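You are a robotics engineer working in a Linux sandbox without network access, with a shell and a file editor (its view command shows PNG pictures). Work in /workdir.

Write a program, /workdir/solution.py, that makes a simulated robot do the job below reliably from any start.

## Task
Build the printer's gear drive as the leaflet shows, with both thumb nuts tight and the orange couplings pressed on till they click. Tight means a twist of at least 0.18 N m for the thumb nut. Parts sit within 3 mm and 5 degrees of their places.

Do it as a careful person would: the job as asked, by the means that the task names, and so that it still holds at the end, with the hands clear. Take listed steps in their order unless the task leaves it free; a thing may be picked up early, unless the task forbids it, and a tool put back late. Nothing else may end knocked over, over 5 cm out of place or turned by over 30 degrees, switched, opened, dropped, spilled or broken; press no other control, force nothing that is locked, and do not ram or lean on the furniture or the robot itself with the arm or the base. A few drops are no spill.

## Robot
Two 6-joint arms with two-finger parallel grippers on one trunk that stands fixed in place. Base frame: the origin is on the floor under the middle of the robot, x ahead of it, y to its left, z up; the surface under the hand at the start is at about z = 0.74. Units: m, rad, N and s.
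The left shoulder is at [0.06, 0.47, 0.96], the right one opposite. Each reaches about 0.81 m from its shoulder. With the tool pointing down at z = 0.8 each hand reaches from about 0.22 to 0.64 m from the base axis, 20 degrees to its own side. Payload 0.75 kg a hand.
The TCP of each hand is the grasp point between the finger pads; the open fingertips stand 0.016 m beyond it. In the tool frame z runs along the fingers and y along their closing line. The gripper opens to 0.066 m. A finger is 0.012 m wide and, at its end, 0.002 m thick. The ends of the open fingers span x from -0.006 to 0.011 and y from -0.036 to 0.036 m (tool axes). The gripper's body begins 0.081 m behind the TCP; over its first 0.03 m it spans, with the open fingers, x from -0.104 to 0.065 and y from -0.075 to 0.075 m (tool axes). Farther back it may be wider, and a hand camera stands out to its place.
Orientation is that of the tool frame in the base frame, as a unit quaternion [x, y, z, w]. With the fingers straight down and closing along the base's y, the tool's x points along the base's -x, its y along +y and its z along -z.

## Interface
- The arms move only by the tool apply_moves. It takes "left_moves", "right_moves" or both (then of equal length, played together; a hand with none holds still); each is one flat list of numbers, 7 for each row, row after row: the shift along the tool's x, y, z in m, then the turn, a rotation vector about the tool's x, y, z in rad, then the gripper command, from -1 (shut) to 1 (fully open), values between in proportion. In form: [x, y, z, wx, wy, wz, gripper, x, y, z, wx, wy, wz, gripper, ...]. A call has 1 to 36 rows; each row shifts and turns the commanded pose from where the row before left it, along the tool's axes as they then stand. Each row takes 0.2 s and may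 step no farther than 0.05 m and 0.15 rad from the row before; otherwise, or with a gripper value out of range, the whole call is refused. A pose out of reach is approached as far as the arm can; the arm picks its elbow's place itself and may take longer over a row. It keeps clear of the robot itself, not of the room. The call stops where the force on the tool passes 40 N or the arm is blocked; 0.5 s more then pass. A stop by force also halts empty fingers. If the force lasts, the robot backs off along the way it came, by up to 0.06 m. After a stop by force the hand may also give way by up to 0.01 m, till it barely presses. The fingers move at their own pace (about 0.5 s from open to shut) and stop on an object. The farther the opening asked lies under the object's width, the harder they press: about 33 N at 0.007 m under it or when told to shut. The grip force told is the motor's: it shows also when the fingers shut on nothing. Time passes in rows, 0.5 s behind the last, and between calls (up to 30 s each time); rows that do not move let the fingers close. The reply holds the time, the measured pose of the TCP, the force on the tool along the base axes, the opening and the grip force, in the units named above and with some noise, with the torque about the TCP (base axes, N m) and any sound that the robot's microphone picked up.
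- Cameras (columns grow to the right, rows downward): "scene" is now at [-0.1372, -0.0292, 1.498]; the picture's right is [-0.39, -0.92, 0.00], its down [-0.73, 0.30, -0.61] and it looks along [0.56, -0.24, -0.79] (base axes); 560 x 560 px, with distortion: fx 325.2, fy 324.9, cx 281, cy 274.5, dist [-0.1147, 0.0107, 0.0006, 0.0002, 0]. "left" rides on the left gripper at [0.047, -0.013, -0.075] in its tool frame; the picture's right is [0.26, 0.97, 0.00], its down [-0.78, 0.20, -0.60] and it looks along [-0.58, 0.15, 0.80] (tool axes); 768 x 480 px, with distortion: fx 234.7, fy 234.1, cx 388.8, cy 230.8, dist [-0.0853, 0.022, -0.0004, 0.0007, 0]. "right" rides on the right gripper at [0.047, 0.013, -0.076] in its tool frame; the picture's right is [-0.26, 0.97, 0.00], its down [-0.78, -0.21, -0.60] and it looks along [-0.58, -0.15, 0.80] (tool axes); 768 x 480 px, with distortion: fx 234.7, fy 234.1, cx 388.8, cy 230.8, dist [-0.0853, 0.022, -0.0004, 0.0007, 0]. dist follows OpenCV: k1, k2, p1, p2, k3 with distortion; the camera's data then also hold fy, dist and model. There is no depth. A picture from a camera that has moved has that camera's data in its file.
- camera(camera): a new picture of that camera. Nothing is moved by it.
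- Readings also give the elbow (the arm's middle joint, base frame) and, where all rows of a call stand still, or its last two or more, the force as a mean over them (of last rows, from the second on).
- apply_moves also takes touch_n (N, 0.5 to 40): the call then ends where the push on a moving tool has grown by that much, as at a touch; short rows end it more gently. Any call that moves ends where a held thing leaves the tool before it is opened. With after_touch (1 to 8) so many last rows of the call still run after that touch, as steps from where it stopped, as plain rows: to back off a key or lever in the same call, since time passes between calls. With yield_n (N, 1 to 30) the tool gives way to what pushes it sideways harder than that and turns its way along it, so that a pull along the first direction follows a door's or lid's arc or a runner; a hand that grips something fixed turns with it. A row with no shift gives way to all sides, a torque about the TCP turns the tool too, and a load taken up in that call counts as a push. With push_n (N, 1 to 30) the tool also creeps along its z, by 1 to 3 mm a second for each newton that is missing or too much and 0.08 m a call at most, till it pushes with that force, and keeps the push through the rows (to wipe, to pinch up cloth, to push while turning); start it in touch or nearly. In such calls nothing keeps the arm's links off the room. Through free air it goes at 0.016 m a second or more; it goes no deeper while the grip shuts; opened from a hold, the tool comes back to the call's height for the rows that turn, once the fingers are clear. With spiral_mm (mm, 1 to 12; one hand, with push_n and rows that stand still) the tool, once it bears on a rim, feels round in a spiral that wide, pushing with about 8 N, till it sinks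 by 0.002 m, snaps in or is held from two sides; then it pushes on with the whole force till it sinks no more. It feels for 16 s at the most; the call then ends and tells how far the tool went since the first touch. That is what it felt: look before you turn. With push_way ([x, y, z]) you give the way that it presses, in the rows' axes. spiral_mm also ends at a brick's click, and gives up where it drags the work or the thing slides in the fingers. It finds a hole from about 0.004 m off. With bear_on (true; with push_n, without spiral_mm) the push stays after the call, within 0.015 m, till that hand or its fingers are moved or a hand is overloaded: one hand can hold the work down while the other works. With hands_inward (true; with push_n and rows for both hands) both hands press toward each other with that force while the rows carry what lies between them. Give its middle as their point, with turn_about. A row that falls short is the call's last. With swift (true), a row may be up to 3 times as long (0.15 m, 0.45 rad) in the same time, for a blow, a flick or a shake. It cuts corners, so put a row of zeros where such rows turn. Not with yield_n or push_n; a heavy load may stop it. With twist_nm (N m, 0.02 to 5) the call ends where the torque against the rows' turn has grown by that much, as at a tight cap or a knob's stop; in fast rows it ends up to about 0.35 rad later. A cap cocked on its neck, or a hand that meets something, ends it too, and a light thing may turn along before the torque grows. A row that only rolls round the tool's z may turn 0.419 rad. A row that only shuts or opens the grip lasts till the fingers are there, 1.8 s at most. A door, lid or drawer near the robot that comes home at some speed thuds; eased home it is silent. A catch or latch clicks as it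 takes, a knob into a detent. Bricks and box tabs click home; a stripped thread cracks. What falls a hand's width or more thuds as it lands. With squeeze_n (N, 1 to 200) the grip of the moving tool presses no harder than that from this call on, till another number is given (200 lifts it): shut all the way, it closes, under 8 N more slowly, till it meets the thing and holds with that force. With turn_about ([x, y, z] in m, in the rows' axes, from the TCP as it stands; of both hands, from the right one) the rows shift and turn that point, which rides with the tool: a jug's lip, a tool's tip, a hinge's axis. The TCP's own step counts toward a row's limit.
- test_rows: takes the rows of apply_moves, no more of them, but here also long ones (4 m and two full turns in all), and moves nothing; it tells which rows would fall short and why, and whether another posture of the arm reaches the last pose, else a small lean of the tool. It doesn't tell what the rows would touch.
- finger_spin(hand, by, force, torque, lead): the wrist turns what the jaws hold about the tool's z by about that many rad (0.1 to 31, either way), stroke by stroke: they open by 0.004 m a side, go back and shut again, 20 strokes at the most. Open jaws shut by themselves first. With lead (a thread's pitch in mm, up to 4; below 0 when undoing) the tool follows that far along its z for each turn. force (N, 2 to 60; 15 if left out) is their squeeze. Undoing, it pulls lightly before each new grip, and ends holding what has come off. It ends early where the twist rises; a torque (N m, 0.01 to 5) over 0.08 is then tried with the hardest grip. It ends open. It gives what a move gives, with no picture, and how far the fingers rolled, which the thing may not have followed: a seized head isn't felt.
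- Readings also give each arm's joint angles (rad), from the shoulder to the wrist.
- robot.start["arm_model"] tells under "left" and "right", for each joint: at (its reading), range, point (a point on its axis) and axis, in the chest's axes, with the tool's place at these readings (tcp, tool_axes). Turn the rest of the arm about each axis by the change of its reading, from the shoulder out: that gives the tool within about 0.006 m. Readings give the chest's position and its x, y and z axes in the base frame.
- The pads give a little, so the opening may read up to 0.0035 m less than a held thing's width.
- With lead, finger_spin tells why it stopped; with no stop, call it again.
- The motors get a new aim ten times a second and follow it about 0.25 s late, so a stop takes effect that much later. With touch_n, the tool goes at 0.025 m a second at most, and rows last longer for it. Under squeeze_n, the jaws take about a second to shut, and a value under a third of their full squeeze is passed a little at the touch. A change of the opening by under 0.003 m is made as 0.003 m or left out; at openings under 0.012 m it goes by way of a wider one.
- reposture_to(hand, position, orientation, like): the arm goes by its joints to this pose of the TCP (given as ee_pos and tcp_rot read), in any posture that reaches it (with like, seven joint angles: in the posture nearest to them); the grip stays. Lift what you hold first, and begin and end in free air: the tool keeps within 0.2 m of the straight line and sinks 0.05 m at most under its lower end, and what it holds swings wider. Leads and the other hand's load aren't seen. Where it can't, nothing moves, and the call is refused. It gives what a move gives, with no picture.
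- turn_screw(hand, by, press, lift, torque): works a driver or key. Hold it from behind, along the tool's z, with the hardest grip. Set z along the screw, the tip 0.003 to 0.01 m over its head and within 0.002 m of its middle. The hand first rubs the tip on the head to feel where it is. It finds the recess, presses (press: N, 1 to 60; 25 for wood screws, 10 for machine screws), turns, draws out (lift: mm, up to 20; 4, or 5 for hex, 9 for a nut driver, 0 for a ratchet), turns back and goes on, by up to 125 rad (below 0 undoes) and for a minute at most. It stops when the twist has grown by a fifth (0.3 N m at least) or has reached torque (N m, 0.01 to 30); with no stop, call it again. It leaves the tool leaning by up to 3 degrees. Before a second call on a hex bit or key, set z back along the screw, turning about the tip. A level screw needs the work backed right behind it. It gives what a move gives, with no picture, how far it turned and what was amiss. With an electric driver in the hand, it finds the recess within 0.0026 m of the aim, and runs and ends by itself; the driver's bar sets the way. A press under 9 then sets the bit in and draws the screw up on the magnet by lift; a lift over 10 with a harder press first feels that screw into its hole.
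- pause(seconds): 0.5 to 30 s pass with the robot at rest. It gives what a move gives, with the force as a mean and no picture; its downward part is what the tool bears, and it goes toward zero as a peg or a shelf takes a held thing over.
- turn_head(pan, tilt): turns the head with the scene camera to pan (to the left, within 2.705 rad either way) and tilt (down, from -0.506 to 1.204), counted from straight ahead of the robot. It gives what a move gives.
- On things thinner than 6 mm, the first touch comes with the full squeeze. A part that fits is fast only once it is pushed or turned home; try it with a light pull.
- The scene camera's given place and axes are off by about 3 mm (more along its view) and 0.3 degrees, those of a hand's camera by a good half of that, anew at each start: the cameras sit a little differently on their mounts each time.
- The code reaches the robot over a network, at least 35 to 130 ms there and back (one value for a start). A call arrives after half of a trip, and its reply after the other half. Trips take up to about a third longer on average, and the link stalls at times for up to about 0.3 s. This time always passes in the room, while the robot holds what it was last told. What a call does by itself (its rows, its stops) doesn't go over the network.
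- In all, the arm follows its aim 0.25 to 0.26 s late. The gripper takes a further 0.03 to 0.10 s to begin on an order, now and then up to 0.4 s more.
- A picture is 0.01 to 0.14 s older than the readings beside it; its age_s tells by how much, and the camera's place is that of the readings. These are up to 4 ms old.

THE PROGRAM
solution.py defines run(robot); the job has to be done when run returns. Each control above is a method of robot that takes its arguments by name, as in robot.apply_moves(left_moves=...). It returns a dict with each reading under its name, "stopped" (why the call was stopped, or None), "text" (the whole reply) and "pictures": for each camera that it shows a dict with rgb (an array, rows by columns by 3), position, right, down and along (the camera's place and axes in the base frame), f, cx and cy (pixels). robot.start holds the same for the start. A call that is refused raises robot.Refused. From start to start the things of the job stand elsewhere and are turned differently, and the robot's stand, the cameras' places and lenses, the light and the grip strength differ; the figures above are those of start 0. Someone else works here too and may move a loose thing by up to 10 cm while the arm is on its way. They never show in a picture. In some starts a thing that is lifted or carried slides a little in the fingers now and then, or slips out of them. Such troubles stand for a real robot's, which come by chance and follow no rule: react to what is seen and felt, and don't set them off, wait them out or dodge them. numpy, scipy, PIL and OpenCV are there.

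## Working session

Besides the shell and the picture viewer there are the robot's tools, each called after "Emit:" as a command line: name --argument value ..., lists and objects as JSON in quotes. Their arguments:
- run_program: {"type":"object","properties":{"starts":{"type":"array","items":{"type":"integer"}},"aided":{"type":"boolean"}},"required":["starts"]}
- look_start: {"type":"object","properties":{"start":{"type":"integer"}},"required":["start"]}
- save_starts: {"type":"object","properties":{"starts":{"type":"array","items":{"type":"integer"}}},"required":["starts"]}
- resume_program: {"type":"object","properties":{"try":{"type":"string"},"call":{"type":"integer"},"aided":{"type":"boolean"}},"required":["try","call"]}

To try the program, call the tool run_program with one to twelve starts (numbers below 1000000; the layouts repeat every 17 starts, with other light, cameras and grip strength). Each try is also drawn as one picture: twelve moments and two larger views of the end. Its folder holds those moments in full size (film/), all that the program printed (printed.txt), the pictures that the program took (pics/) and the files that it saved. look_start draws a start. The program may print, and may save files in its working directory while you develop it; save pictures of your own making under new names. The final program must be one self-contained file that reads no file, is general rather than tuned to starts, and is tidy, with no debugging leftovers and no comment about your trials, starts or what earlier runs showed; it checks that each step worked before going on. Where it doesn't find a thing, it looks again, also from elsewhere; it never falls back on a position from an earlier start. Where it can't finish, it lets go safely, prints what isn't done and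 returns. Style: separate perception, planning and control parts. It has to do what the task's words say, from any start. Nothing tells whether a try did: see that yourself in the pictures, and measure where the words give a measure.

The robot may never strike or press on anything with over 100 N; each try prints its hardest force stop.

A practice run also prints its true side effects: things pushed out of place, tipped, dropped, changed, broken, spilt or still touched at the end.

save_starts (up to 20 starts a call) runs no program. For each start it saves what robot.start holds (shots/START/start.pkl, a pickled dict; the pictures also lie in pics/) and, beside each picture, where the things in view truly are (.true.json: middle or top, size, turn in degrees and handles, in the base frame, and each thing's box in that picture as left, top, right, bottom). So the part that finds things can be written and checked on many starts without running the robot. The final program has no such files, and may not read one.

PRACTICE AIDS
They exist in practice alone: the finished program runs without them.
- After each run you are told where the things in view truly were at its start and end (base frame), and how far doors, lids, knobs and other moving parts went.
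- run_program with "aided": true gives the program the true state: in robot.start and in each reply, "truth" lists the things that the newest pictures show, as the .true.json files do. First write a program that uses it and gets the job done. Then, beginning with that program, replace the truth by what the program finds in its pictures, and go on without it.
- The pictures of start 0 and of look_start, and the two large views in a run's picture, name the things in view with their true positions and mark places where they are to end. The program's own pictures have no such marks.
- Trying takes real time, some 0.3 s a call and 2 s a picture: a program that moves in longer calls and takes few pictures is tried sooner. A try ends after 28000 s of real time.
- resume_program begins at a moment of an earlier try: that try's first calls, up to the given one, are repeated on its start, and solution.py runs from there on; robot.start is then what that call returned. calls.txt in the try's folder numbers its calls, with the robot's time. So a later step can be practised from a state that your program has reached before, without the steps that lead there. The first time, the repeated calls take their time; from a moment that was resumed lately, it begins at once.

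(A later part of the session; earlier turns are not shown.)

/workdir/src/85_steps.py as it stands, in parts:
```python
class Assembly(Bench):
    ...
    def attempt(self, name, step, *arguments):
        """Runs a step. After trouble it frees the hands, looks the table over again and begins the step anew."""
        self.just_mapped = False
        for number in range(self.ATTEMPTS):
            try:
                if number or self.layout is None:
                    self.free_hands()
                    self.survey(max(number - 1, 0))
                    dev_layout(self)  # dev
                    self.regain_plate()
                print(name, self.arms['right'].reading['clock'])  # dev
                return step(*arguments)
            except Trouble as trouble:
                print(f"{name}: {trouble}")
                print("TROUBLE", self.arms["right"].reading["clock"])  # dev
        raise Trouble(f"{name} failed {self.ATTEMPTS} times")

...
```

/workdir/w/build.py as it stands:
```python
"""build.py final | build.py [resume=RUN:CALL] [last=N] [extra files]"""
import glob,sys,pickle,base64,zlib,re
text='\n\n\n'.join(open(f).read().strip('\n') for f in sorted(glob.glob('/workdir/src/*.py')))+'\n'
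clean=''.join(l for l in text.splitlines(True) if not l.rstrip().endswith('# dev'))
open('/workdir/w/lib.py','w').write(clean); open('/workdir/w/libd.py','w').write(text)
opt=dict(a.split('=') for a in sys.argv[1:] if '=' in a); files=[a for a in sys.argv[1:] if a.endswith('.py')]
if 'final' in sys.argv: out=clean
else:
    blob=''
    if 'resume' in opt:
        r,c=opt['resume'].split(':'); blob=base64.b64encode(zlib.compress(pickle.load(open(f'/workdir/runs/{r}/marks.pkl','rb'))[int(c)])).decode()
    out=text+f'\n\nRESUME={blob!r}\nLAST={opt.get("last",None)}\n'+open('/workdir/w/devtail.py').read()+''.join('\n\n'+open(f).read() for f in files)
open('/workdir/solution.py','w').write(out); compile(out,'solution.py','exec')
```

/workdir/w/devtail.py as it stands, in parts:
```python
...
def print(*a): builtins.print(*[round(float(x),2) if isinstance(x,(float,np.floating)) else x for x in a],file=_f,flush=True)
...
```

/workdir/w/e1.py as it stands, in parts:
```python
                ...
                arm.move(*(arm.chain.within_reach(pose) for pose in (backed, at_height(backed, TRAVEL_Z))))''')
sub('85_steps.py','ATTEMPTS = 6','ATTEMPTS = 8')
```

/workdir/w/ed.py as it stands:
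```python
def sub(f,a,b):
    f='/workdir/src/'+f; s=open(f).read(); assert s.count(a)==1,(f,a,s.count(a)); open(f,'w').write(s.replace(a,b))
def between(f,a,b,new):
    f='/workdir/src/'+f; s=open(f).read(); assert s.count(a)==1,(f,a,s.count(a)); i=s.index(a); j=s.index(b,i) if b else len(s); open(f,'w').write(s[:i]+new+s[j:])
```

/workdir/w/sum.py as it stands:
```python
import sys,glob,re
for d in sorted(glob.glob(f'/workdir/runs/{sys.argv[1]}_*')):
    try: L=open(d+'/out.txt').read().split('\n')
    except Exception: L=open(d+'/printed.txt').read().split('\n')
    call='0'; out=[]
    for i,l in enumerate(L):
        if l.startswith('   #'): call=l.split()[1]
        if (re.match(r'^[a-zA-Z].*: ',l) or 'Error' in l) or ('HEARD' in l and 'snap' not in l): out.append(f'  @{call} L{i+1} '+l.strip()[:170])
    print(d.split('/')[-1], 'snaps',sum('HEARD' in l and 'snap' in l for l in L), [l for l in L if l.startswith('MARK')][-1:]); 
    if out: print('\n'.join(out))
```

```bash
cd /workdir; cat src/45_calibration.py src/55_layout.py src/60_plan.py
```

```text
# ---- the arms' own errors

class Calibration:
    """How an arm truly stands, against its readings: its joints' offsets, its base's tilt and its camera's mount.

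    Pictures cannot tell where the arm's base is. That is settled by the fingertips lying about where they are read.
    """

    # Five joints, the camera's turn, the base's tilt, the base's height and the hand's shift on the wrist.
    SPREAD = np.r_[np.array([0.3, 0.3, 4.0, 2.5, 4.0, 0.15, 0.15, 0.15, 0.4, 0.4]) * DEG, 1.5 * MM, MM, MM]
    PLATE_SPREAD = np.array([0.05, 0.05, 0.3])
    REPEATABILITY = np.diag(np.r_[[0.5 * MM] * 3, [0.12 * DEG] * 3] ** 2)
    USUAL_REACH = 0.45

    def __init__(self, chain, mount):
        self.told_chain = chain
        self.told_mount = self.finger_mount = mount
        self.usual_pose = make_pose(chain.shoulder + (self.USUAL_REACH, 0, -0.16), hand_axes(0))
        self.usual_joints = chain.posture(self.usual_pose)
        self.prior = self.posterior = (0 * self.SPREAD, np.diag(1 / self.SPREAD))
        self.adopt(self.prior[0])

    def _model(self, values):
        chain = copy(self.told_chain)
        chain.rest = chain.rest - np.r_[0, values[:5]]
        base = raised(turn_about(chain.points[0], np.r_[values[8:10], 0]), values[10])
        chain.axes, chain.points = chain.axes @ base[:3, :3].T, transform(base, chain.points)
        chain.tool = base @ chain.tool @ make_pose(np.r_[values[11:13], 0])
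        ahead, aside, _ = (chain.pose(self.usual_joints) - self.usual_pose)[:3, 3]
        chain.rest[0] += aside / self.USUAL_REACH * chain.axes[0, 2]
        chain.points, chain.tool = chain.points - (ahead, 0, 0), shifted(chain.tool, (-ahead, 0, 0))
        return chain, turn_about(UP * FINGERTIP_Z, values[5:8]) @ self.finger_mount

    def adopt(self, values):
        self.values = values
        self.chain, self.mount = self._model(values)

    def place(self, view):
        view.pose = self.chain.pose(view.joints) @ self.mount

    def learn(self, sightings, plate):
        """Fits the offsets to sightings (view, fit) of a plate that stood still. Gives its pose and each miss."""
        whiteners = [np.linalg.cholesky(np.linalg.inv(
            np.linalg.inv(fit.information + spread_information(0.1, 1.0)) + self.REPEATABILITY)).T
            for _, fit in sightings]

        def moved_plate(values):
            return plate @ level_pose(*values[-3:-1], 0, values[-1])

        def misses(values):
            (chain, mount), place = self._model(values), moved_plate(values)
            rows = [whiten @ to_twist(inverse(chain.pose(view.joints) @ mount @ fit.pose) @ place)
                    for (view, fit), whiten in zip(sightings, whiteners)]
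            return np.r_[np.ravel(rows), self.prior[1] @ (values[:-3] - self.prior[0]), values[-3:] / self.PLATE_SPREAD]

        result = least_squares(misses, np.r_[self.values, np.zeros(3)], x_scale=0.01, max_nfev=8)
        self.adopt(result.x[:-3])
        covariance = np.linalg.inv(result.jac.T @ result.jac)[:-3, :-3]
        self.posterior = (self.values, np.linalg.cholesky(np.linalg.inv(covariance)).T)
        return moved_plate(result.x), np.linalg.norm(result.fun[:6 * len(sightings)].reshape(-1, 6), axis=1)


def calibrate(calibration, views):
    """Learns an arm's offsets from its pictures of the plate. Gives the plate's pose up to half a turn, or None."""
    plate, sightings = None, []
    for view in views:
        calibration.place(view)
        guess = find_sheet([view], PLATE_HALF, PLATE_Z) if plate is None else plate
        if guess is None:
            continue
        reaches = (20, 12, 6, 3, 2, 2) if len(sightings) < 2 else (10, 6, 3, 2, 2)
        fit = fit_plate(view, inverse(view.pose) @ guess, spread_information(0.03, 0.15), reaches)
        if fit.support > 0.75 and fit.inliers > 120:
            sightings.append((view, fit))
            plate, _ = calibration.learn(sightings, guess)
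    while len(sightings) > 2:
        plate, misses = calibration.learn(sightings, plate)
        if misses.max() < 8:
            calibration.prior = calibration.posterior
            for view in views:
                calibration.place(view)
            return plate
        del sightings[misses.argmax()]
    calibration.adopt(calibration.prior[0])
    return None
# ---- all that stands on the table

@dataclass
class Layout:
    """What is known of the table. The cover is None while it is in the hand or on the plate."""
    plate: np.ndarray
    cover: np.ndarray
    parts: list
    filled: list
    covered: bool = False
    mat: np.ndarray = None  # its least and greatest x and y
    foreign: np.ndarray = field(default_factory=lambda: np.ones(GRID.shape[:2]))  # the distance to other things
    misses: list = field(default_factory=list)  # parts that were not there on a close look

    def sheets(self):
        """The pose, half size and top of each flat thing."""
        sheets = [(self.plate, PLATE_HALF, PLATE_Z)]
        if self.cover is not None:
            sheets.append((self.cover, COVER_HALF, TABLE_Z + COVER_THICKNESS + FLANGE_HEIGHT))
        if self.covered:
            seat = self.plate @ COVER_SEAT
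            sheets.append((seat, COVER_HALF, seat[2, 3]))
            sheets += [(seat @ make_pose((0, side * (COVER_HALF[1] - MM), 0)), np.array([FLANGE_HALF_LENGTH, MM]),
                        seat[2, 3] + FLANGE_HEIGHT) for side in (-1, 1)]
        return sheets

    def posts(self, without=()):
        """The middle of the top and the radius of each upright cylinder."""
        posts = [(transform(self.plate, PINION), PINION_RADIUS)]
        posts += [(transform(self.plate, np.r_[seat.place, seat.pin_top] * MM), PIN_RADIUS)
                  for seat in PINNED_SEATS if seat not in without]
        standing = [(self.plate @ seat.pose, seat.kind) for seat in self.filled]
        standing += [(part.pose, part.kind) for part in self.parts if part not in without]
        return posts + [(pose[:3, 3] + UP * top, radius) for pose, kind in standing for radius, _, top in kind.stack]

    def solids(self):
        """Boxes round the plate with all that is on it, and round the cover."""
        solids = [sheet_solid(self.plate, PLATE_HALF, TABLE_Z - PLATE_Z, 0),
                  sheet_solid(self.plate, np.array([118, 25]) * MM, 0, 42 * MM)]
        if self.filled:
            solids.append(sheet_solid(self.plate, np.array([120, 42]) * MM, 0, 20 * MM))
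        if self.covered:
            solids.append(sheet_solid(self.plate, COVER_HALF, 30 * MM, 52 * MM))
        if self.cover is not None:
            solids.append(sheet_solid(self.cover, COVER_HALF, -COVER_THICKNESS, FLANGE_HEIGHT))
        return solids

    def part_solids(self):
        """Boxes round the loose parts, with some room for error."""
        return [sheet_solid(part.pose, np.full(2, part.kind.radius + 6 * MM), 0, part.kind.height) for part in self.parts]

    def without_plate(self):
        return replace(self, plate=shifted(self.plate, (2, 0, 0)))

    def on_mat(self, points):
        """How far each of the points lies within the mat's edges."""
        return np.minimum(points[..., :2] - self.mat[0], self.mat[1] - points[..., :2]).min(axis=-1)

    def foreign_distance(self, points):
        cells = np.moveaxis((points[..., :2] - GRID[0, 0]) / GRID_STEP, -1, 0)
        return ndimage.map_coordinates(self.foreign, cells, order=1, mode="nearest")

    def clearance(self, points, without=()):
        """How far each of the points lies beside or above all things but the given parts and seats' pins."""
        z = points[..., 2]
        gaps = np.minimum(self.foreign_distance(points) + CARD_SLOPE * (z - TABLE_Z),
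                          np.maximum.reduce([points[..., 0] - STAND_FRONT, z - STAND_TOP, STAND_LOW - z]))
        for pose, half, top in self.sheets():
            gaps = np.minimum(gaps, np.maximum(sheet_distance(pose, half, points), z - top))
        for (x, y, top), radius in self.posts(without):
            gaps = np.minimum(gaps, np.maximum(np.hypot(points[..., 0] - x, points[..., 1] - y) - radius, z - top))
        return gaps


def find_plate(views, former):
    """The plate's pose, the same way round as its former one. None if it isn't seen."""
    plate = find_sheet(views, PLATE_HALF, PLATE_Z)
    if plate is not None and plate[:3, 0] @ former[:3, 0] < 0:
        plate = plate @ level_pose(0, 0, 0, np.pi)
    return plate


def find_parts(layout, views):
    """The loose parts: those that stand free, then known ones that are hidden, then those found by their colour."""
    solids = layout.solids()
    seen = merge_sightings([part for view in views for part in sight_parts(view, solids)])
    seen = [part for part in seen if layout.on_mat(part.place) > -20 * MM]
    hidden = [part for part in layout.parts if part.weight > 0 and part not in layout.misses
              and not seen_bare(views, part)]
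    loose = {kind: sum(seat.kind is kind and seat not in layout.filled for seat in ALL_SEATS) for kind in KINDS}
    parts = [part for kind in KINDS for part in [part for part in seen if part.kind is kind][:loose[kind]]]

    def vacant(kind, places):
        others = parts + [part for part in layout.misses if part.kind is kind and part.weight == 0]
        gaps = [np.linalg.norm(places - part.place, axis=-1) - part.kind.radius - kind.radius for part in others]
        return np.all(np.array(gaps) > -8 * MM, axis=0) & (layout.on_mat(places) > 0) & (places[..., 0] < FARTHEST_X)

    for kind in KINDS:
        for _ in range(loose[kind] - sum(part.kind is kind for part in parts)):
            found = next((part for part in hidden if part.kind is kind and vacant(kind, part.place)), None)
            found = found or search_by_colour(views, kind, solids, vacant(kind, GRID))
            parts += [found] if found else []
    return parts


def map_mat(layout, views, with_cover):
    """Fills in the layout what the views show on the mat round its plate."""
    layout.cover = None
    if with_cover:
        beside = sheet_distance(layout.plate, PLATE_HALF, GRID) < 5 * MM
        cover = find_sheet(views, COVER_HALF, TABLE_Z + COVER_THICKNESS, beside)
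        layout.cover = None if cover is None else turned_to_mark(views, cover, COVER_LABEL)
    layout.mat = mat_extent(views, layout.solids())
    layout.parts = find_parts(layout, views)
    foreign = foreign_cells(views, layout.solids() + layout.part_solids()) & (GRID[..., 0] > layout.mat[0, 0] + 12 * MM)
    layout.foreign = (ndimage.distance_transform_edt(~foreign) - ndimage.distance_transform_edt(foreign)) * GRID_STEP
# =============================================================================
# Planning: where to look from, how to take hold, and where things may be put
# =============================================================================

def hand_pose(x, y, z, heading, lean=0.0, sway=0.0):
    """A pose of the hand, with its angles in degrees."""
    return make_pose((x, y, z), hand_axes(heading * DEG, lean * DEG, sway * DEG))


PARKED = {"left": hand_pose(0.35, 0.28, 0.98, -25), "right": hand_pose(0.38, -0.44, 0.98, 5)}
SURVEY = {"right": [hand_pose(0.38, -0.20, 1.00, 15, 15), hand_pose(0.52, -0.20, 0.97, 20, 22),
                    hand_pose(0.32, -0.22, 0.98, 85, 15), hand_pose(0.30, -0.25, 0.98, 0, -12),
                    hand_pose(0.34, -0.32, 0.98, -75, 15), hand_pose(0.30, -0.55, 0.98, 0, -12),
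                    hand_pose(0.38, -0.56, 0.98, 10, 10), hand_pose(0.50, -0.50, 0.98, 10, 20),
                    hand_pose(0.44, -0.40, 0.98, -10, 10)],
          "left": [hand_pose(0.32, 0.06, 0.98, 65, 15), hand_pose(0.34, 0.12, 0.98, -15, 12),
                   hand_pose(0.30, 0.22, 0.98, 0, -12), hand_pose(0.30, 0.02, 0.98, 0, -12),
                   hand_pose(0.48, 0.08, 0.98, -20, 22)]}
# Looks at the plate: how far short of it, how high, and the heading, lean and sway against the way to it.
PLATE_LOOKS = {"right": [(0.04, 0.95, -10, 0, 0), (0.04, 0.90, -70, 0, 0), (0.03, 0.89, 55, 0, 0),
                         (0.05, 0.93, -10, -12, 0), (0.03, 0.90, -10, 15, 0), (0.04, 0.90, 15, 0, 20)],
               "left": [(0.10, 0.95, 0, 35, 0), (0.12, 0.92, 50, 20, 0), (0.12, 0.92, -40, 25, 0)]}


def survey_looks(side, variant):
    """Poses from which the whole mat is seen. Each variant looks from a little aside of the others."""
    way = (0, 1, -1)[variant % 3]
    return [shifted(pose, (0, 0.03 * way, 0)) @ level_pose(0, 0, 0, 0.4 * way) for pose in SURVEY[side]]


def plate_looks(chain, side, plate):
    """Poses from which the plate is seen with the wrist in different postures."""
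    way = heading_to(chain.shoulder, plate[:3, 3])
    poses = []
    for short, z, heading, lean, sway in PLATE_LOOKS[side]:
        pose = hand_pose(*plate[:2, 3], z, way / DEG + heading, lean, sway)
        back = -np.array([np.cos(way), np.sin(way), 0])
        poses.append(shifted(chain.within_reach(shifted(pose, back * (short - 0.02))), back * 0.02))
    return poses
```

```bash
cd /workdir/w; python3 - <<'E'
from ed import *
sub('85_steps.py','''            except Trouble as trouble:
                print(f"{name}: {trouble}")''','''            except (Trouble, ValueError) as trouble:  # a ValueError comes from a fit that had nothing to go by
                print(f"{name}: {trouble}")''')
sub('85_steps.py','''    except Trouble as trouble:
        print(f"Stopped: {trouble}.''','''    except Exception as trouble:  # whatever it is, the hands have to let go
        print(f"Stopped: {trouble}.''')
E
cd ..; for r in 019 022 026 027 030 034; do python3 w/sum.py $r; done | grep -v snaps | sed 's/^ *@[0-9]* L[0-9]* //' | sed 's/^[^:]*: //' | cut -c1-90 | sed -E 's/row [0-9]+/row N/' | sort | uniq -c | sort -rn; for r in 019 022 026 027 030 034; do python3 w/sum.py $r; done | grep -B3 "left the tool" | cut -c1-170; python3 -m pyflakes --version
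```

```text
     20 the right arm stopped in row N (right hand): the held thing left the tool; the commanded p
     11 the thumb nut is not where it was seen
      9 the white gear is not where it was seen
      9 the brass spacer has slid in the fingers
      5 the yellow gear is not where it was seen
      5 the fingers shut to 6 mm, which does not fit the thumb nut
      4 the orange coupling has slid in the fingers
      4 the hand does not get at the cover
      4 no orange coupling is in sight
      3 the yellow gear has slid in the fingers
      3 the thumb nut has slid in the fingers
      3 the plate is not where it was
      3 the orange coupling is not where it was seen
      3 the green gear has slid in the fingers
      3 the cover is not where it should be
      3 the coupling of the green gear did not click
      3 no hand gets at the orange coupling
      3 coupling of the green gear failed 4 times. Not done: coupling of the green gear.
      2 the white gear is not on its pin
      2 the right arm stopped in row N (right hand): the force on the tool passed its limit at 40 
      2 the red gear is not where it was seen
      2 the nut came off its stud
      2 the blue gear is not where it was seen
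      2 the black gear has slid in the fingers
      1 white gear failed 6 times. Not done: white gear; middle yellow gear; outer yellow gear; gr
      1 thumb nut at the pinion's end failed 4 times. Not done: thumb nut at the pinion's end; thu
      1 thumb nut at the other end failed 4 times. Not done: thumb nut at the other end; coupling 
      1 the white gear has slid in the fingers
      1 the thumb nut was stopped above the mat
      1 the right arm stopped in row N (right hand): the force on the tool passed its limit at 40
      1 the red gear has slid in the fingers
      1 the red gear did not find its pin
      1 the middle yellow gear does not go down its pin
      1 the left arm stopped in row N (left hand): the held thing left the tool; the commanded pos
      1 the fingers met something above the orange coupling
      1 the coupling of the green gear is not on its shaft
      1 the coupling of the black gear is not on its shaft
      1 the coupling of the black gear did not find its pin
      1 the coupling of the black gear did not click
      1 the black gear is not where it was seen
      1 left thumb nut failed 6 times. Not done: left thumb nut; right thumb nut; coupling of the 
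      1 cover failed 4 times. Not done: cover; thumb nut at the pinion's end; thumb nut at the oth
      1 HEARD 911 thud
      1 HEARD 268 thud
019_start206 snaps 2 ['MARK 963']
  @492 L362 thumb nut at the pinion's end: the right arm stopped in row 3 (right hand): the held thing left the tool; the commanded pose is now the measured one
  @635 L415 thumb nut at the other end: the right arm stopped in row 6 (right hand): the held thing left the tool; the commanded pose is now the measured one
  @827 L535 coupling of the green gear: the orange coupling has slid in the fingers
  @908 L594 coupling of the green gear: the coupling of the green gear did not click
019_start207 snaps 1 ['MARK 993']
  @511 L331 thumb nut at the pinion's end: the right arm stopped in row 8 (right hand): the held thing left the tool; the commanded pose is now the measured one
  @607 L395 thumb nut at the other end: the thumb nut is not where it was seen
  @673 L433 thumb nut at the other end: the right arm stopped in row 6 (right hand): the held thing left the tool; the commanded pose is now the measured one
--
  @653 L425 Stopped: thumb nut at the pinion's end failed 4 times. Not done: thumb nut at the pinion's end; thumb nut at the other end; coupling of the black gear; coupli
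019_start209 snaps 2 ['MARK 772']
  @170 L112 blue gear: the blue gear is not where it was seen
  @493 L341 thumb nut at the pinion's end: the right arm stopped in row 6 (right hand): the held thing left the tool; the commanded pose is now the measured one
  @584 L399 thumb nut at the other end: the thumb nut is not where it was seen
019_start210 snaps 2 ['MARK 872']
  @360 L234 black gear: the black gear has slid in the fingers
  @470 L316 thumb nut at the pinion's end: the right arm stopped in row 6 (right hand): the held thing left the tool; the commanded pose is now the measured one
  @564 L371 thumb nut at the pinion's end: the plate is not where it was
  @674 L448 thumb nut at the other end: the right arm stopped in row 5 (right hand): the held thing left the tool; the commanded pose is now the measured one
019_start211 snaps 2 ['MARK 809']
  @505 L343 thumb nut at the pinion's end: the right arm stopped in row 6 (right hand): the held thing left the tool; the commanded pose is now the measured one
  @598 L403 thumb nut at the other end: the thumb nut is not where it was seen
019_start212 snaps 1 ['MARK 808']
  @420 L296 thumb nut at the pinion's end: the right arm stopped in row 6 (right hand): the held thing left the tool; the commanded pose is now the measured one
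--
  @510 L342 Stopped: cover failed 4 times. Not done: cover; thumb nut at the pinion's end; thumb nut at the other end; coupling of the black gear; coupling of the green g
019_start214 snaps 2 ['MARK 750']
  @295 L197 middle yellow gear: the yellow gear is not where it was seen
  @499 L344 thumb nut at the pinion's end: the right arm stopped in row 7 (right hand): the held thing left the tool; the commanded pose is now the measured one
019_start215 snaps 1 ['MARK 1042']
  @108 L66 spacer at the pinion's end: the brass spacer has slid in the fingers
  @233 L143 spacer at the other end: the brass spacer has slid in the fingers
  @634 L426 thumb nut at the pinion's end: the right arm stopped in row 8 (right hand): the held thing left the tool; the commanded pose is now the measured one
  @780 L525 thumb nut at the other end: the thumb nut is not where it was seen
  @846 L562 thumb nut at the other end: the right arm stopped in row 7 (right hand): the held thing left the tool; the commanded pose is now the measured one
--
  @1038 L670 coupling of the green gear: the right arm stopped in row 3 (right hand): the force on the tool passed its limit at 40 N (the readings are from after the stop
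  @1038 L672 Stopped: coupling of the green gear failed 4 times. Not done: coupling of the green gear.
019_start216 snaps 0 ['MARK 825']
  @98 L64 bringing the plate within reach: the right arm stopped in row 1 (right hand): the held thing left the tool; the commanded pose is now the measured one
  @541 L356 thumb nut at the pinion's end: the right arm stopped in row 7 (right hand): the held thing left the tool; the commanded pose is now the measured one
  @641 L414 thumb nut at the other end: the thumb nut is not where it was seen
  @671 L434 thumb nut at the other end: the thumb nut is not where it was seen
  @740 L478 thumb nut at the other end: the right arm stopped in row 6 (right hand): the held thing left the tool; the commanded pose is now the measured one
  @773 L520 thumb nut at the other end: the right arm stopped in row 7 (right hand): the held thing left the tool; the commanded pose is now the measured one
--
019_start220 snaps 2 ['MARK 834']
  @202 L150 red gear: the red gear did not find its pin
  @324 L225 middle yellow gear: the yellow gear is not where it was seen
  @665 L460 thumb nut at the other end: the right arm stopped in row 6 (right hand): the held thing left the tool; the commanded pose is now the measured one
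--
026_start302 snaps 2 ['MARK 701']
026_start303 snaps 2 ['MARK 1005']
  @267 L183 HEARD 268 thud
  @267 L184 white gear: the left arm stopped in row 6 (left hand): the held thing left the tool; the commanded pose is now the measured one
--
026_start315 snaps 2 ['MARK 991']
  @97 L68 spacer at the pinion's end: the brass spacer has slid in the fingers
  @386 L274 outer yellow gear: the yellow gear has slid in the fingers
  @558 L392 cover: the right arm stopped in row 1 (right hand): the held thing left the tool; the commanded pose is now the measured one
--
026_start318 snaps 2 ['MARK 889']
  @71 L42 bringing the plate within reach: the red gear is not where it was seen
027_start401 snaps 2 ['MARK 910']
  @95 L63 bringing the plate within reach: the right arm stopped in row 1 (right hand): the held thing left the tool; the commanded pose is now the measured one
--
  @386 L263 outer yellow gear: the yellow gear is not where it was seen
027_start412 snaps 2 ['MARK 1051']
  @126 L72 spacer at the pinion's end: the brass spacer has slid in the fingers
  @296 L191 red gear: the right arm stopped in row 4 (right hand): the held thing left the tool; the commanded pose is now the measured one
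python3.13: No module named pyflakes
```

```bash
cd /workdir; python3 w/build.py; rm -rf src_035; cp -r src src_035
```

```text
(no output)
```

Emit:
run_program --starts '[7013,7014,7015,7016,7017,7018,7019,7020,7021,7022,7023,7024]'

```text
start 7013: the program ran to its end; ended at 1107 s after 865 calls; force stops 0; side effects: none; picture: runs/035_start7013/film.png
truly, at the start (base frame, m): drive plate middle [0.414, -0.101, 0.778], turned -87.0 degrees; white double gear middle [0.314, 0.209, 0.753], turned 132.0 degrees; black drum gear middle [0.275, -0.465, 0.749], turned 0.0 degrees; yellow idler gear middle [0.514, 0.045, 0.749], turned 37.0 degrees; tall blue gear middle [0.507, -0.093, 0.753], turned 157.0 degrees; red double gear middle [0.259, -0.331, 0.753], turned 3.0 degrees; green fuser gear middle [0.411, 0.118, 0.749], turned 75.0 degrees; yellow idler gear middle [0.431, -0.343, 0.749], turned -157.0 degrees; gear cover middle [0.243, -0.146, 0.745], turned -83.0 degrees; brass spacer middle [0.326, 0.044, 0.755], turned 119.0 degrees; brass spacer middle [0.313, -0.393, 0.755], turned -162.0 degrees; drive coupling middle [0.329, 0.306, 0.749], turned 107.0 degrees; thumb nut middle [0.376, -0.296, 0.747], turned 180.0 degrees; drive coupling middle [0.41, -0.448, 0.749], turned 93.0 degrees; leaflet middle [0.679, -0.084, 0.873], turned -89.0 degrees
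truly, at the end (base frame, m): drive plate middle [0.37, -0.132, 0.778], turned -91.0 degrees; white double gear middle [0.371, -0.062, 0.789], turned -138.0 degrees; black drum gear middle [0.358, -0.095, 0.794], turned 47.0 degrees; yellow idler gear middle [0.389, -0.22, 0.794], turned -87.0 degrees; red double gear middle [0.383, -0.179, 0.789], turned 16.0 degrees; green fuser gear middle [0.357, -0.201, 0.794], turned 154.0 degrees; gear cover middle [0.37, -0.132, 0.809], turned -91.0 degrees; brass spacer middle [0.355, -0.245, 0.789], turned -142.0 degrees; thumb nut middle [0.354, -0.245, 0.813], turned -112.0 degrees; drive coupling middle [0.357, -0.201, 0.817], turned 40.0 degrees; thumb nut middle [0.385, -0.019, 0.813], turned -119.0 degrees; drive coupling middle [0.358, -0.094, 0.816], turned 86.0 degrees; gear chart middle [0.662, -0.497, 0.816], turned -97.0 degrees

start 7014: the program ran to its end; ended at 1071 s after 851 calls; force stops 0; side effects: none; picture: runs/035_start7014/film.png
truly, at the start (base frame, m): drive plate middle [0.557, -0.222, 0.778], turned -101.0 degrees; white double gear middle [0.481, 0.014, 0.753], turned 159.0 degrees; black drum gear middle [0.453, -0.443, 0.749], turned -44.0 degrees; yellow idler gear middle [0.333, 0.129, 0.749], turned 70.0 degrees; tall blue gear middle [0.314, -0.562, 0.753], turned 71.0 degrees; red double gear middle [0.575, -0.49, 0.753], turned 88.0 degrees; green fuser gear middle [0.337, -0.031, 0.749], turned 132.0 degrees; yellow idler gear middle [0.597, -0.585, 0.749], turned 142.0 degrees; gear cover middle [0.376, -0.222, 0.745], turned 96.0 degrees; brass spacer middle [0.508, -0.054, 0.755], turned 166.0 degrees; brass spacer middle [0.387, -0.555, 0.755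], turned -71.0 degrees; thumb nut middle [0.425, 0.085, 0.747], turned 86.0 degrees; drive coupling middle [0.543, -0.009, 0.749], turned 176.0 degrees; thumb nut middle [0.322, -0.392, 0.747], turned -138.0 degrees; drive coupling middle [0.287, -0.479, 0.749], turned -146.0 degrees
truly, at the end (base frame, m): drive plate middle [0.515, -0.321, 0.778], turned -100.0 degrees; white double gear middle [0.528, -0.252, 0.789], turned 140.0 degrees; black drum gear middle [0.51, -0.282, 0.794], turned -10.0 degrees; green fuser gear middle [0.492, -0.387, 0.794], turned 67.0 degrees; gear cover middle [0.515, -0.322, 0.809], turned -100.0 degrees; brass spacer middle [0.482, -0.43, 0.789], turned 133.0 degrees; brass spacer middle [0.548, -0.213, 0.789], turned -26.0 degrees; thumb nut middle [0.482, -0.43, 0.813], turned -12.0 degrees; drive coupling middle [0.492, -0.387, 0.816], turned 105.0 degrees; thumb nut middle [0.548, -0.213, 0.813], turned 169.0 degrees; gear chart middle [0.756, -0.57, 0.816], turned -102.0 degrees

start 7015: the program ran to its end; ended at 1078 s after 921 calls; force stops 0; side effects: none; picture: runs/035_start7015/film.png
truly, at the start (base frame, m): drive plate middle [0.5, -0.18, 0.778], turned -90.0 degrees; white double gear middle [0.32, 0.101, 0.753], turned -41.0 degrees; black drum gear middle [0.405, -0.616, 0.749], turned 59.0 degrees; yellow idler gear middle [0.452, -0.01, 0.749], turned 164.0 degrees; tall blue gear middle [0.394, -0.356, 0.753], turned 81.0 degrees; red double gear middle [0.499, -0.43, 0.753], turned -44.0 degrees; green fuser gear middle [0.604, -0.23, 0.749], turned -50.0 degrees; yellow idler gear middle [0.518, -0.348, 0.749], turned 77.0 degrees; gear cover middle [0.325, -0.112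, 0.745], turned -77.0 degrees; brass spacer middle [0.477, 0.097, 0.755], turned -179.0 degrees; brass spacer middle [0.603, -0.363, 0.755], turned 20.0 degrees; thumb nut middle [0.474, 0.045, 0.747], turned -96.0 degrees; drive coupling middle [0.632, -0.075, 0.749], turned -59.0 degrees; thumb nut middle [0.528, -0.511, 0.747], turned 126.0 degrees; drive coupling middle [0.299, -0.41, 0.749], turned 85.0 degrees
truly, at the end (base frame, m): drive plate middle [0.46, -0.234, 0.778], turned -90.0 degrees; white double gear middle [0.46, -0.164, 0.789], turned -69.0 degrees; black drum gear middle [0.448, -0.197, 0.794], turned 130.0 degrees; tall blue gear middle [0.462, -0.245, 0.789], turned 123.0 degrees; red double gear middle [0.475, -0.281, 0.789], turned -30.0 degrees; green fuser gear middle [0.449, -0.303, 0.794], turned -61.0 degrees; gear cover middle [0.46, -0.234, 0.809], turned -90.0 degrees; brass spacer middle [0.447, -0.347, 0.789], turned -180.0 degrees; brass spacer middle [0.473, -0.121, 0.789], turned 65.0 degrees; thumb nut middle [0.447, -0.347, 0.813], turned 177.0 degrees; drive coupling middle [0.449, -0.303, 0.815], turned -114.0 degrees; thumb nut middle [0.473, -0.121, 0.813], turned 102.0 degrees; drive coupling middle [0.448, -0.197, 0.816], turned 70.0 degrees; gear chart middle [0.714, -0.588, 0.816], turned -105.0 degrees

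start 7016: the program ran to its end; ended at 1276 s after 1063 calls; force stops 0; side effects: none; picture: runs/035_start7016/film.png
truly, at the start (base frame, m): drive plate middle [0.496, -0.106, 0.778], turned -92.0 degrees; white double gear middle [0.61, 0.16, 0.753], turned 120.0 degrees; black drum gear middle [0.545, -0.352, 0.749], turned -138.0 degrees; yellow idler gear middle [0.348, 0.218, 0.749], turned -104.0 degrees; tall blue gear middle [0.622, -0.305, 0.753], turned 8.0 degrees; red double gear middle [0.456, -0.289, 0.753], turned 103.0 degrees; green fuser gear middle [0.362, 0.114, 0.749], turned -15.0 degrees; yellow idler gear middle [0.444, -0.454, 0.749], turned 77.0 degrees; gear cover middle [0.34, -0.119, 0.745], turned -82.0 degrees; brass spacer middle [0.494, 0.07, 0.755], turned -50.0 degrees; brass spacer middle [0.428, -0.352, 0.755], turned -54.0 degrees; thumb nut middle [0.596, 0.037, 0.747], turned -158.0 degrees; drive coupling middle [0.434, 0.122, 0.749], turned 10.0 degrees; thumb nut middle [0.412, -0.553, 0.747], turned 169.0 degrees; drive coupling middle [0.337, -0.37, 0.749], turned -157.0 degrees
truly, at the end (base frame, m): drive plate middle [0.475, -0.24, 0.778], turned -91.0 degrees; white double gear middle [0.476, -0.169, 0.789], turned 82.0 degrees; black drum gear middle [0.464, -0.202, 0.794], turned -109.0 degrees; green fuser gear middle [0.463, -0.308, 0.794], turned -92.0 degrees; gear cover middle [0.476, -0.239, 0.809], turned -91.0 degrees; brass spacer middle [0.461, -0.352, 0.789], turned -96.0 degrees; brass spacer middle [0.49, -0.127, 0.789], turned -41.0 degrees; thumb nut middle [0.461, -0.352, 0.813], turned 112.0 degrees; drive coupling middle [0.463, -0.308, 0.816], turned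 -65.0 degrees; thumb nut middle [0.49, -0.127, 0.813], turned 159.0 degrees; drive coupling middle [0.464, -0.202, 0.815], turned -177.0 degrees; gear chart middle [0.718, -0.588, 0.816], turned -117.0 degrees

start 7017: the program ran to its end; ended at 925 s after 780 calls; force stops 0; side effects: none; picture: runs/035_start7017/film.png
truly, at the start (base frame, m): drive plate middle [0.499, -0.271, 0.778], turned 90.0 degrees; white double gear middle [0.299, 0.098, 0.753], turned -46.0 degrees; black drum gear middle [0.39, -0.59, 0.749], turned 161.0 degrees; yellow idler gear middle [0.411, 0.186, 0.749], turned -158.0 degrees; tall blue gear middle [0.38, -0.311, 0.753], turned -34.0 degrees; red double gear middle [0.276, -0.391, 0.753], turned 149.0 degrees; green fuser gear middle [0.377, -0.115, 0.749], turned 112.0 degrees; yellow idler gear middle [0.505, -0.479, 0.749], turned -144.0 degrees; gear cover middle [0.257, -0.197, 0.745], turned -85.0 degrees; brass spacer middle [0.348, 0.194, 0.755], turned -17.0 degrees; brass spacer middle [0.323, -0.318, 0.755], turned 53.0 degrees; thumb nut middle [0.375, -0.251, 0.747], turned 124.0 degrees; drive coupling middle [0.364, 0.035, 0.749], turned 178.0 degrees; thumb nut middle [0.471, -0.536, 0.747], turned -164.0 degrees; drive coupling middle [0.474, -0.588, 0.749], turned -10.0 degrees; leaflet middle [0.727, -0.2, 0.873], turned -88.0 degrees
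truly, at the end (base frame, m): drive plate middle [0.495, -0.269, 0.778], turned 90.0 degrees; white double gear middle [0.496, -0.339, 0.789], turned -57.0 degrees; yellow idler gear middle [0.474, -0.181, 0.794], turned 114.0 degrees; tall blue gear middle [0.493, -0.258, 0.789], turned -33.0 degrees; red double gear middle [0.48, -0.221, 0.789], turned 150.0 degrees; green fuser gear middle [0.506, -0.199, 0.794], turned 76.0 degrees; yellow idler gear middle [0.478, -0.281, 0.794], turned -93.0 degrees; gear cover middle [0.495, -0.268, 0.809], turned 90.0 degrees; thumb nut middle [0.508, -0.156, 0.813], turned 64.0 degrees; drive coupling middle [0.507, -0.306, 0.816], turned 116.0 degrees; thumb nut middle [0.482, -0.382, 0.813], turned -150.0 degrees; drive coupling middle [0.506, -0.199, 0.816], turned 8.0 degrees; leaflet middle [0.727, -0.2, 0.873], turned -88.0 degrees; gear chart middle [0.754, -0.617, 0.816], turned -102.0 degrees

start 7018: the program ran to its end; ended at 1141 s after 901 calls; force stops 0; side effects: none; picture: runs/035_start7018/film.png
truly, at the start (base frame, m): drive plate middle [0.502, -0.209, 0.778], turned -95.0 degrees; white double gear middle [0.498, 0.17, 0.753], turned 35.0 degrees; black drum gear middle [0.461, -0.483, 0.749], turned -109.0 degrees; yellow idler gear middle [0.567, 0.035, 0.749], turned -171.0 degrees; tall blue gear middle [0.546, -0.43, 0.753], turned 108.0 degrees; red double gear middle [0.473, -0.394, 0.753], turned 145.0 degrees; green fuser gear middle [0.316, 0.133, 0.749], turned -174.0 degrees; yellow idler gear middle [0.607, -0.46, 0.749], turned -158.0 degrees; gear cover middle [0.364, -0.209, 0.745], turned 83.0 degrees; brass spacer middle [0.496, 0.013, 0.755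], turned -36.0 degrees; brass spacer middle [0.62, -0.167, 0.755], turned -83.0 degrees; thumb nut middle [0.405, 0.094, 0.747], turned -38.0 degrees; drive coupling middle [0.273, 0.059, 0.749], turned -70.0 degrees; thumb nut middle [0.584, -0.376, 0.747], turned 21.0 degrees; drive coupling middle [0.409, -0.569, 0.749], turned -55.0 degrees
truly, at the end (base frame, m): drive plate middle [0.478, -0.252, 0.778], turned -94.0 degrees; white double gear middle [0.482, -0.182, 0.789], turned -11.0 degrees; black drum gear middle [0.468, -0.214, 0.794], turned -62.0 degrees; green fuser gear middle [0.462, -0.32, 0.794], turned 124.0 degrees; gear cover middle [0.477, -0.252, 0.809], turned -94.0 degrees; brass spacer middle [0.457, -0.364, 0.789], turned -65.0 degrees; thumb nut middle [0.498, -0.14, 0.813], turned -142.0 degrees; drive coupling middle [0.462, -0.32, 0.815], turned -143.0 degrees; thumb nut middle [0.458, -0.364, 0.813], turned -14.0 degrees; drive coupling middle [0.468, -0.214, 0.816], turned -43.0 degrees

start 7019: the program ran to its end; ended at 1171 s after 974 calls; force stops 0; side effects: none; picture: runs/035_start7019/film.png
truly, at the start (base frame, m): drive plate middle [0.5, -0.13, 0.778], turned -90.0 degrees; white double gear middle [0.371, 0.082, 0.753], turned 176.0 degrees; black drum gear middle [0.379, -0.41, 0.749], turned 40.0 degrees; yellow idler gear middle [0.489, 0.192, 0.749], turned -142.0 degrees; tall blue gear middle [0.302, -0.339, 0.753], turned 143.0 degrees; red double gear middle [0.323, -0.543, 0.753], turned 163.0 degrees; green fuser gear middle [0.609, -0.081, 0.749], turned 68.0 degrees; yellow idler gear middle [0.442, -0.294, 0.749], turned -7.0 degrees; gear cover middle [0.341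, -0.135, 0.745], turned -80.0 degrees; brass spacer middle [0.364, 0.298, 0.755], turned -12.0 degrees; brass spacer middle [0.58, -0.419, 0.755], turned 50.0 degrees; thumb nut middle [0.553, 0.082, 0.747], turned 32.0 degrees; drive coupling middle [0.403, 0.165, 0.749], turned 102.0 degrees; thumb nut middle [0.556, -0.503, 0.747], turned -70.0 degrees; drive coupling middle [0.533, -0.306, 0.749], turned 78.0 degrees
truly, at the end (base frame, m): drive plate middle [0.473, -0.226, 0.778], turned -92.0 degrees; white double gear middle [0.475, -0.156, 0.789], turned 136.0 degrees; black drum gear middle [0.462, -0.188, 0.794], turned 76.0 degrees; green fuser gear middle [0.459, -0.295, 0.794], turned 30.0 degrees; gear cover middle [0.472, -0.227, 0.809], turned -92.0 degrees; brass spacer middle [0.456, -0.339, 0.789], turned -6.0 degrees; brass spacer middle [0.49, -0.114, 0.789], turned 62.0 degrees; thumb nut middle [0.455, -0.339, 0.813], turned -61.0 degrees; drive coupling middle [0.459, -0.295, 0.816], turned 21.0 degrees; thumb nut middle [0.49, -0.114, 0.813], turned -100.0 degrees; drive coupling middle [0.462, -0.188, 0.815], turned 10.0 degrees; gear chart middle [0.731, -0.537, 0.816], turned -87.0 degrees

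start 7020: the program ran to its end; ended at 1200 s after 968 calls; force stops 0; side effects: none; picture: runs/035_start7020/film.png
truly, at the start (base frame, m): drive plate middle [0.522, -0.229, 0.778], turned -61.0 degrees; white double gear middle [0.438, 0.142, 0.753], turned -145.0 degrees; black drum gear middle [0.604, -0.485, 0.749], turned 81.0 degrees; yellow idler gear middle [0.467, -0.005, 0.749], turned -146.0 degrees; tall blue gear middle [0.526, -0.573, 0.753], turned -50.0 degrees; red double gear middle [0.525, -0.454, 0.753], turned -10.0 degrees; green fuser gear middle [0.544, -0.009, 0.749], turned 28.0 degrees; yellow idler gear middle [0.437, -0.606, 0.749], turned -143.0 degrees; gear cover middle [0.328, -0.172, 0.745], turned -80.0 degrees; brass spacer middle [0.535, 0.045, 0.755], turned 2.0 degrees; brass spacer middle [0.528, -0.394, 0.755], turned -143.0 degrees; thumb nut middle [0.403, 0.03, 0.747], turned 100.0 degrees; drive coupling middle [0.291, 0.217, 0.749], turned 67.0 degrees; thumb nut middle [0.424, -0.471, 0.747], turned 102.0 degrees; drive coupling middle [0.331, -0.36, 0.749], turned -98.0 degrees
truly, at the end (base frame, m): drive plate middle [0.52, -0.231, 0.778], turned -61.0 degrees; white double gear middle [0.485, -0.17, 0.789], turned -159.0 degrees; black drum gear middle [0.491, -0.204, 0.794], turned 85.0 degrees; green fuser gear middle [0.544, -0.296, 0.794], turned 13.0 degrees; gear cover middle [0.52, -0.231, 0.809], turned -61.0 degrees; brass spacer middle [0.476, -0.126, 0.789], turned -165.0 degrees; thumb nut middle [0.564, -0.336, 0.813], turned 51.0 degrees; drive coupling middle [0.544, -0.297, 0.816], turned 15.0 degrees; thumb nut middle [0.476, -0.126, 0.813], turned 107.0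 degrees; drive coupling middle [0.491, -0.204, 0.816], turned -86.0 degrees; gear chart middle [0.764, -0.565, 0.816], turned -107.0 degrees

start 7021: the program ran to its end; ended at 961 s after 785 calls; force stops 0; side effects: none; picture: runs/035_start7021/film.png
truly, at the start (base frame, m): drive plate middle [0.464, -0.285, 0.778], turned -78.0 degrees; white double gear middle [0.297, 0.155, 0.753], turned -144.0 degrees; black drum gear middle [0.294, -0.563, 0.749], turned 156.0 degrees; yellow idler gear middle [0.449, 0.099, 0.749], turned 86.0 degrees; tall blue gear middle [0.392, -0.651, 0.753], turned 91.0 degrees; red double gear middle [0.586, -0.491, 0.753], turned 102.0 degrees; green fuser gear middle [0.501, -0.06, 0.749], turned -156.0 degrees; yellow idler gear middle [0.462, -0.459, 0.749], turned 85.0 degrees; gear cover middle [0.325, -0.264, 0.745], turned -87.0 degrees; brass spacer middle [0.49, 0.091, 0.755], turned 125.0 degrees; brass spacer middle [0.329, -0.068, 0.755], turned 129.0 degrees; thumb nut middle [0.339, 0.086, 0.747], turned -6.0 degrees; drive coupling middle [0.416, -0.111, 0.749], turned 46.0 degrees; thumb nut middle [0.244, -0.285, 0.747], turned 0.0 degrees; drive coupling middle [0.268, -0.625, 0.749], turned -152.0 degrees; leaflet middle [0.735, -0.213, 0.873], turned -91.0 degrees
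truly, at the end (base frame, m): drive plate middle [0.463, -0.283, 0.778], turned -77.0 degrees; white double gear middle [0.447, -0.215, 0.789], turned -42.0 degrees; black drum gear middle [0.443, -0.249, 0.794], turned -117.0 degrees; green fuser gear middle [0.468, -0.353, 0.794], turned 174.0 degrees; gear cover middle [0.463, -0.284, 0.809], turned -77.0 degrees; brass spacer middle [0.45, -0.171, 0.789], turned 112.0 degrees; thumb nut middle [0.475, -0.396, 0.813], turned -90.0 degrees; drive coupling middle [0.443, -0.25, 0.816], turned -24.0 degrees; thumb nut middle [0.45, -0.17, 0.813], turned -177.0 degrees; drive coupling middle [0.467, -0.353, 0.816], turned -101.0 degrees; gear chart middle [0.746, -0.611, 0.816], turned -97.0 degrees; leaflet middle [0.735, -0.213, 0.873], turned -91.0 degrees

start 7022: the program ran to its end; ended at 947 s after 804 calls; force stops 0; side effects: none; picture: runs/035_start7022/film.png
truly, at the start (base frame, m): drive plate middle [0.534, -0.224, 0.778], turned -98.0 degrees; white double gear middle [0.42, 0.21, 0.753], turned 122.0 degrees; black drum gear middle [0.383, -0.663, 0.749], turned -95.0 degrees; yellow idler gear middle [0.511, 0.008, 0.749], turned -135.0 degrees; tall blue gear middle [0.383, -0.543, 0.753], turned 52.0 degrees; red double gear middle [0.561, -0.509, 0.753], turned -56.0 degrees; green fuser gear middle [0.304, 0.1, 0.749], turned 116.0 degrees; yellow idler gear middle [0.57, -0.412, 0.749], turned -71.0 degrees; gear cover middle [0.399, -0.227, 0.745], turned -83.0 degrees; brass spacer middle [0.46, -0.023, 0.755], turned -30.0 degrees; thumb nut middle [0.315, -0.113, 0.747], turned -171.0 degrees; drive coupling middle [0.537, -0.056, 0.749], turned 117.0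 degrees; thumb nut middle [0.292, -0.51, 0.747], turned -22.0 degrees; drive coupling middle [0.344, -0.484, 0.749], turned -129.0 degrees
truly, at the end (base frame, m): drive plate middle [0.516, -0.319, 0.778], turned -100.0 degrees; white double gear middle [0.528, -0.25, 0.789], turned 73.0 degrees; black drum gear middle [0.51, -0.281, 0.794], turned -20.0 degrees; tall blue gear middle [0.516, -0.33, 0.789], turned 117.0 degrees; green fuser gear middle [0.494, -0.386, 0.794], turned 64.0 degrees; yellow idler gear middle [0.536, -0.31, 0.794], turned -18.0 degrees; gear cover middle [0.516, -0.32, 0.809], turned -100.0 degrees; brass spacer middle [0.485, -0.429, 0.789], turned -72.0 degrees; brass spacer middle [0.547, -0.21, 0.789], turned 82.0 degrees; thumb nut middle [0.548, -0.21, 0.813], turned 103.0 degrees; drive coupling middle [0.494, -0.386, 0.816], turned 68.0 degrees; thumb nut middle [0.485, -0.429, 0.813], turned -46.0 degrees; drive coupling middle [0.511, -0.281, 0.816], turned -132.0 degrees; gear chart middle [0.72, -0.628, 0.816], turned -88.0 degrees

start 7023: the program ran to its end; ended at 1216 s after 969 calls; force stops 0; side effects: none; picture: runs/035_start7023/film.png
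truly, at the start (base frame, m): drive plate middle [0.504, -0.17, 0.778], turned 76.0 degrees; white double gear middle [0.503, 0.038, 0.753], turned 4.0 degrees; black drum gear middle [0.492, -0.401, 0.749], turned -3.0 degrees; yellow idler gear middle [0.484, 0.146, 0.749], turned 104.0 degrees; tall blue gear middle [0.279, -0.16, 0.753], turned 130.0 degrees; red double gear middle [0.606, -0.37, 0.753], turned -100.0 degrees; green fuser gear middle [0.348, 0.021, 0.749], turned -155.0 degrees; yellow idler gear middle [0.466, -0.483, 0.749], turned 59.0 degrees; gear cover middle [0.367, -0.171, 0.745], turned -95.0 degrees; brass spacer middle [0.432, 0.105, 0.755], turned -48.0 degrees; brass spacer middle [0.415, -0.405, 0.755], turned -71.0 degrees; thumb nut middle [0.665, 0.093, 0.747], turned 150.0 degrees; drive coupling middle [0.412, 0.011, 0.749], turned -171.0 degrees; thumb nut middle [0.413, -0.508, 0.747], turned -85.0 degrees; drive coupling middle [0.339, -0.351, 0.749], turned 26.0 degrees
truly, at the end (base frame, m): drive plate middle [0.476, -0.277, 0.778], turned 80.0 degrees; white double gear middle [0.464, -0.346, 0.789], turned -31.0 degrees; yellow idler gear middle [0.471, -0.188, 0.794], turned 13.0 degrees; red double gear middle [0.47, -0.228, 0.789], turned -69.0 degrees; yellow idler gear middle [0.456, -0.286, 0.794], turned 103.0 degrees; gear cover middle [0.476, -0.277, 0.809], turned 80.0 degrees; brass spacer middle [0.509, -0.169, 0.789], turned -84.0 degrees; thumb nut middle [0.443, -0.386, 0.813], turned 29.0 degrees; drive coupling middle [0.499, -0.211, 0.816], turned 124.0 degrees; thumb nut middle [0.509, -0.168, 0.813], turned -112.0 degrees; drive coupling middle [0.481, -0.316, 0.816], turned -7.0 degrees

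start 7024: the program ran to its end; ended at 1151 s after 935 calls; force stops 0; side effects: none; picture: runs/035_start7024/film.png
truly, at the start (base frame, m): drive plate middle [0.523, -0.155, 0.778], turned 99.0 degrees; white double gear middle [0.414, 0.072, 0.753], turned 63.0 degrees; black drum gear middle [0.291, -0.49, 0.749], turned -45.0 degrees; yellow idler gear middle [0.296, 0.14, 0.749], turned 4.0 degrees; tall blue gear middle [0.594, -0.426, 0.753], turned 151.0 degrees; red double gear middle [0.528, -0.354, 0.753], turned -31.0 degrees; green fuser gear middle [0.41, 0.284, 0.749], turned -50.0 degrees; yellow idler gear middle [0.634, -0.367, 0.749], turned 7.0 degrees; gear cover middle [0.311, -0.09, 0.745], turned -95.0 degrees; brass spacer middle [0.335, 0.069, 0.755], turned -12.0 degrees; brass spacer middle [0.621, -0.249, 0.755], turned 162.0 degrees; thumb nut middle [0.57, 0.225, 0.747], turned 161.0 degrees; drive coupling middle [0.286, 0.227, 0.749], turned 74.0 degrees; thumb nut middle [0.452, -0.514, 0.747], turned 15.0 degrees; drive coupling middle [0.506, -0.478, 0.749], turned -52.0 degrees
truly, at the end (base frame, m): drive plate middle [0.454, -0.215, 0.778], turned 103.0 degrees; white double gear middle [0.47, -0.284, 0.789], turned 75.0 degrees; yellow idler gear middle [0.414, -0.134, 0.794], turned -38.0 degrees; tall blue gear middle [0.45, -0.205, 0.789], turned 168.0 degrees; red double gear middle [0.429, -0.172, 0.789], turned -12.0 degrees; yellow idler gear middle [0.439, -0.231, 0.794], turned 59.0 degrees; gear cover middle [0.454, -0.215, 0.809], turned 102.0 degrees; brass spacer middle [0.442, -0.102, 0.789], turned 82.0 degrees; brass spacer middle [0.466, -0.328, 0.789], turned 165.0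 degrees; thumb nut middle [0.466, -0.328, 0.813], turned 66.0 degrees; drive coupling middle [0.45, -0.145, 0.815], turned 133.0 degrees; thumb nut middle [0.442, -0.102, 0.813], turned 12.0 degrees; drive coupling middle [0.474, -0.249, 0.816], turned -40.0 degrees; gear chart middle [0.746, -0.529, 0.816], turned -85.0 degrees
```

```bash
cd /workdir; python3 w/sum.py 035
```

```text
035_start7013 snaps 2 ['MARK 865']
  @767 L595 coupling of the green gear: the orange coupling is not where it was seen
035_start7014 snaps 2 ['MARK 851']
035_start7015 snaps 2 ['MARK 921']
035_start7016 snaps 2 ['MARK 1063']
  @91 L52 bringing the plate within reach: the black gear is not where it was seen
  @587 L425 cover: the right arm stopped in row 4 (right hand): the held thing left the tool; the commanded pose is now the measured one
  @977 L729 coupling of the green gear: the orange coupling has slid in the fingers
035_start7017 snaps 2 ['MARK 780']
035_start7018 snaps 2 ['MARK 901']
  @523 L393 left thumb nut: the thumb nut is not where it was seen
035_start7019 snaps 2 ['MARK 974']
  @240 L161 blue gear: the blue gear has slid in the fingers
  @406 L273 middle yellow gear: the yellow gear is not where it was seen
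035_start7020 snaps 2 ['MARK 968']
  @136 L98 blue gear: the blue gear is not where it was seen
  @556 L441 left thumb nut: the thumb nut has slid in the fingers
035_start7021 snaps 2 ['MARK 785']
  @250 L185 middle yellow gear: the yellow gear is not where it was seen
035_start7022 snaps 2 ['MARK 804']
035_start7023 snaps 2 ['MARK 969']
  @397 L307 outer yellow gear: the outer yellow gear does not go down its pin
  @473 L339 outer yellow gear: the yellow gear has slid in the fingers
035_start7024 snaps 2 ['MARK 935']
```

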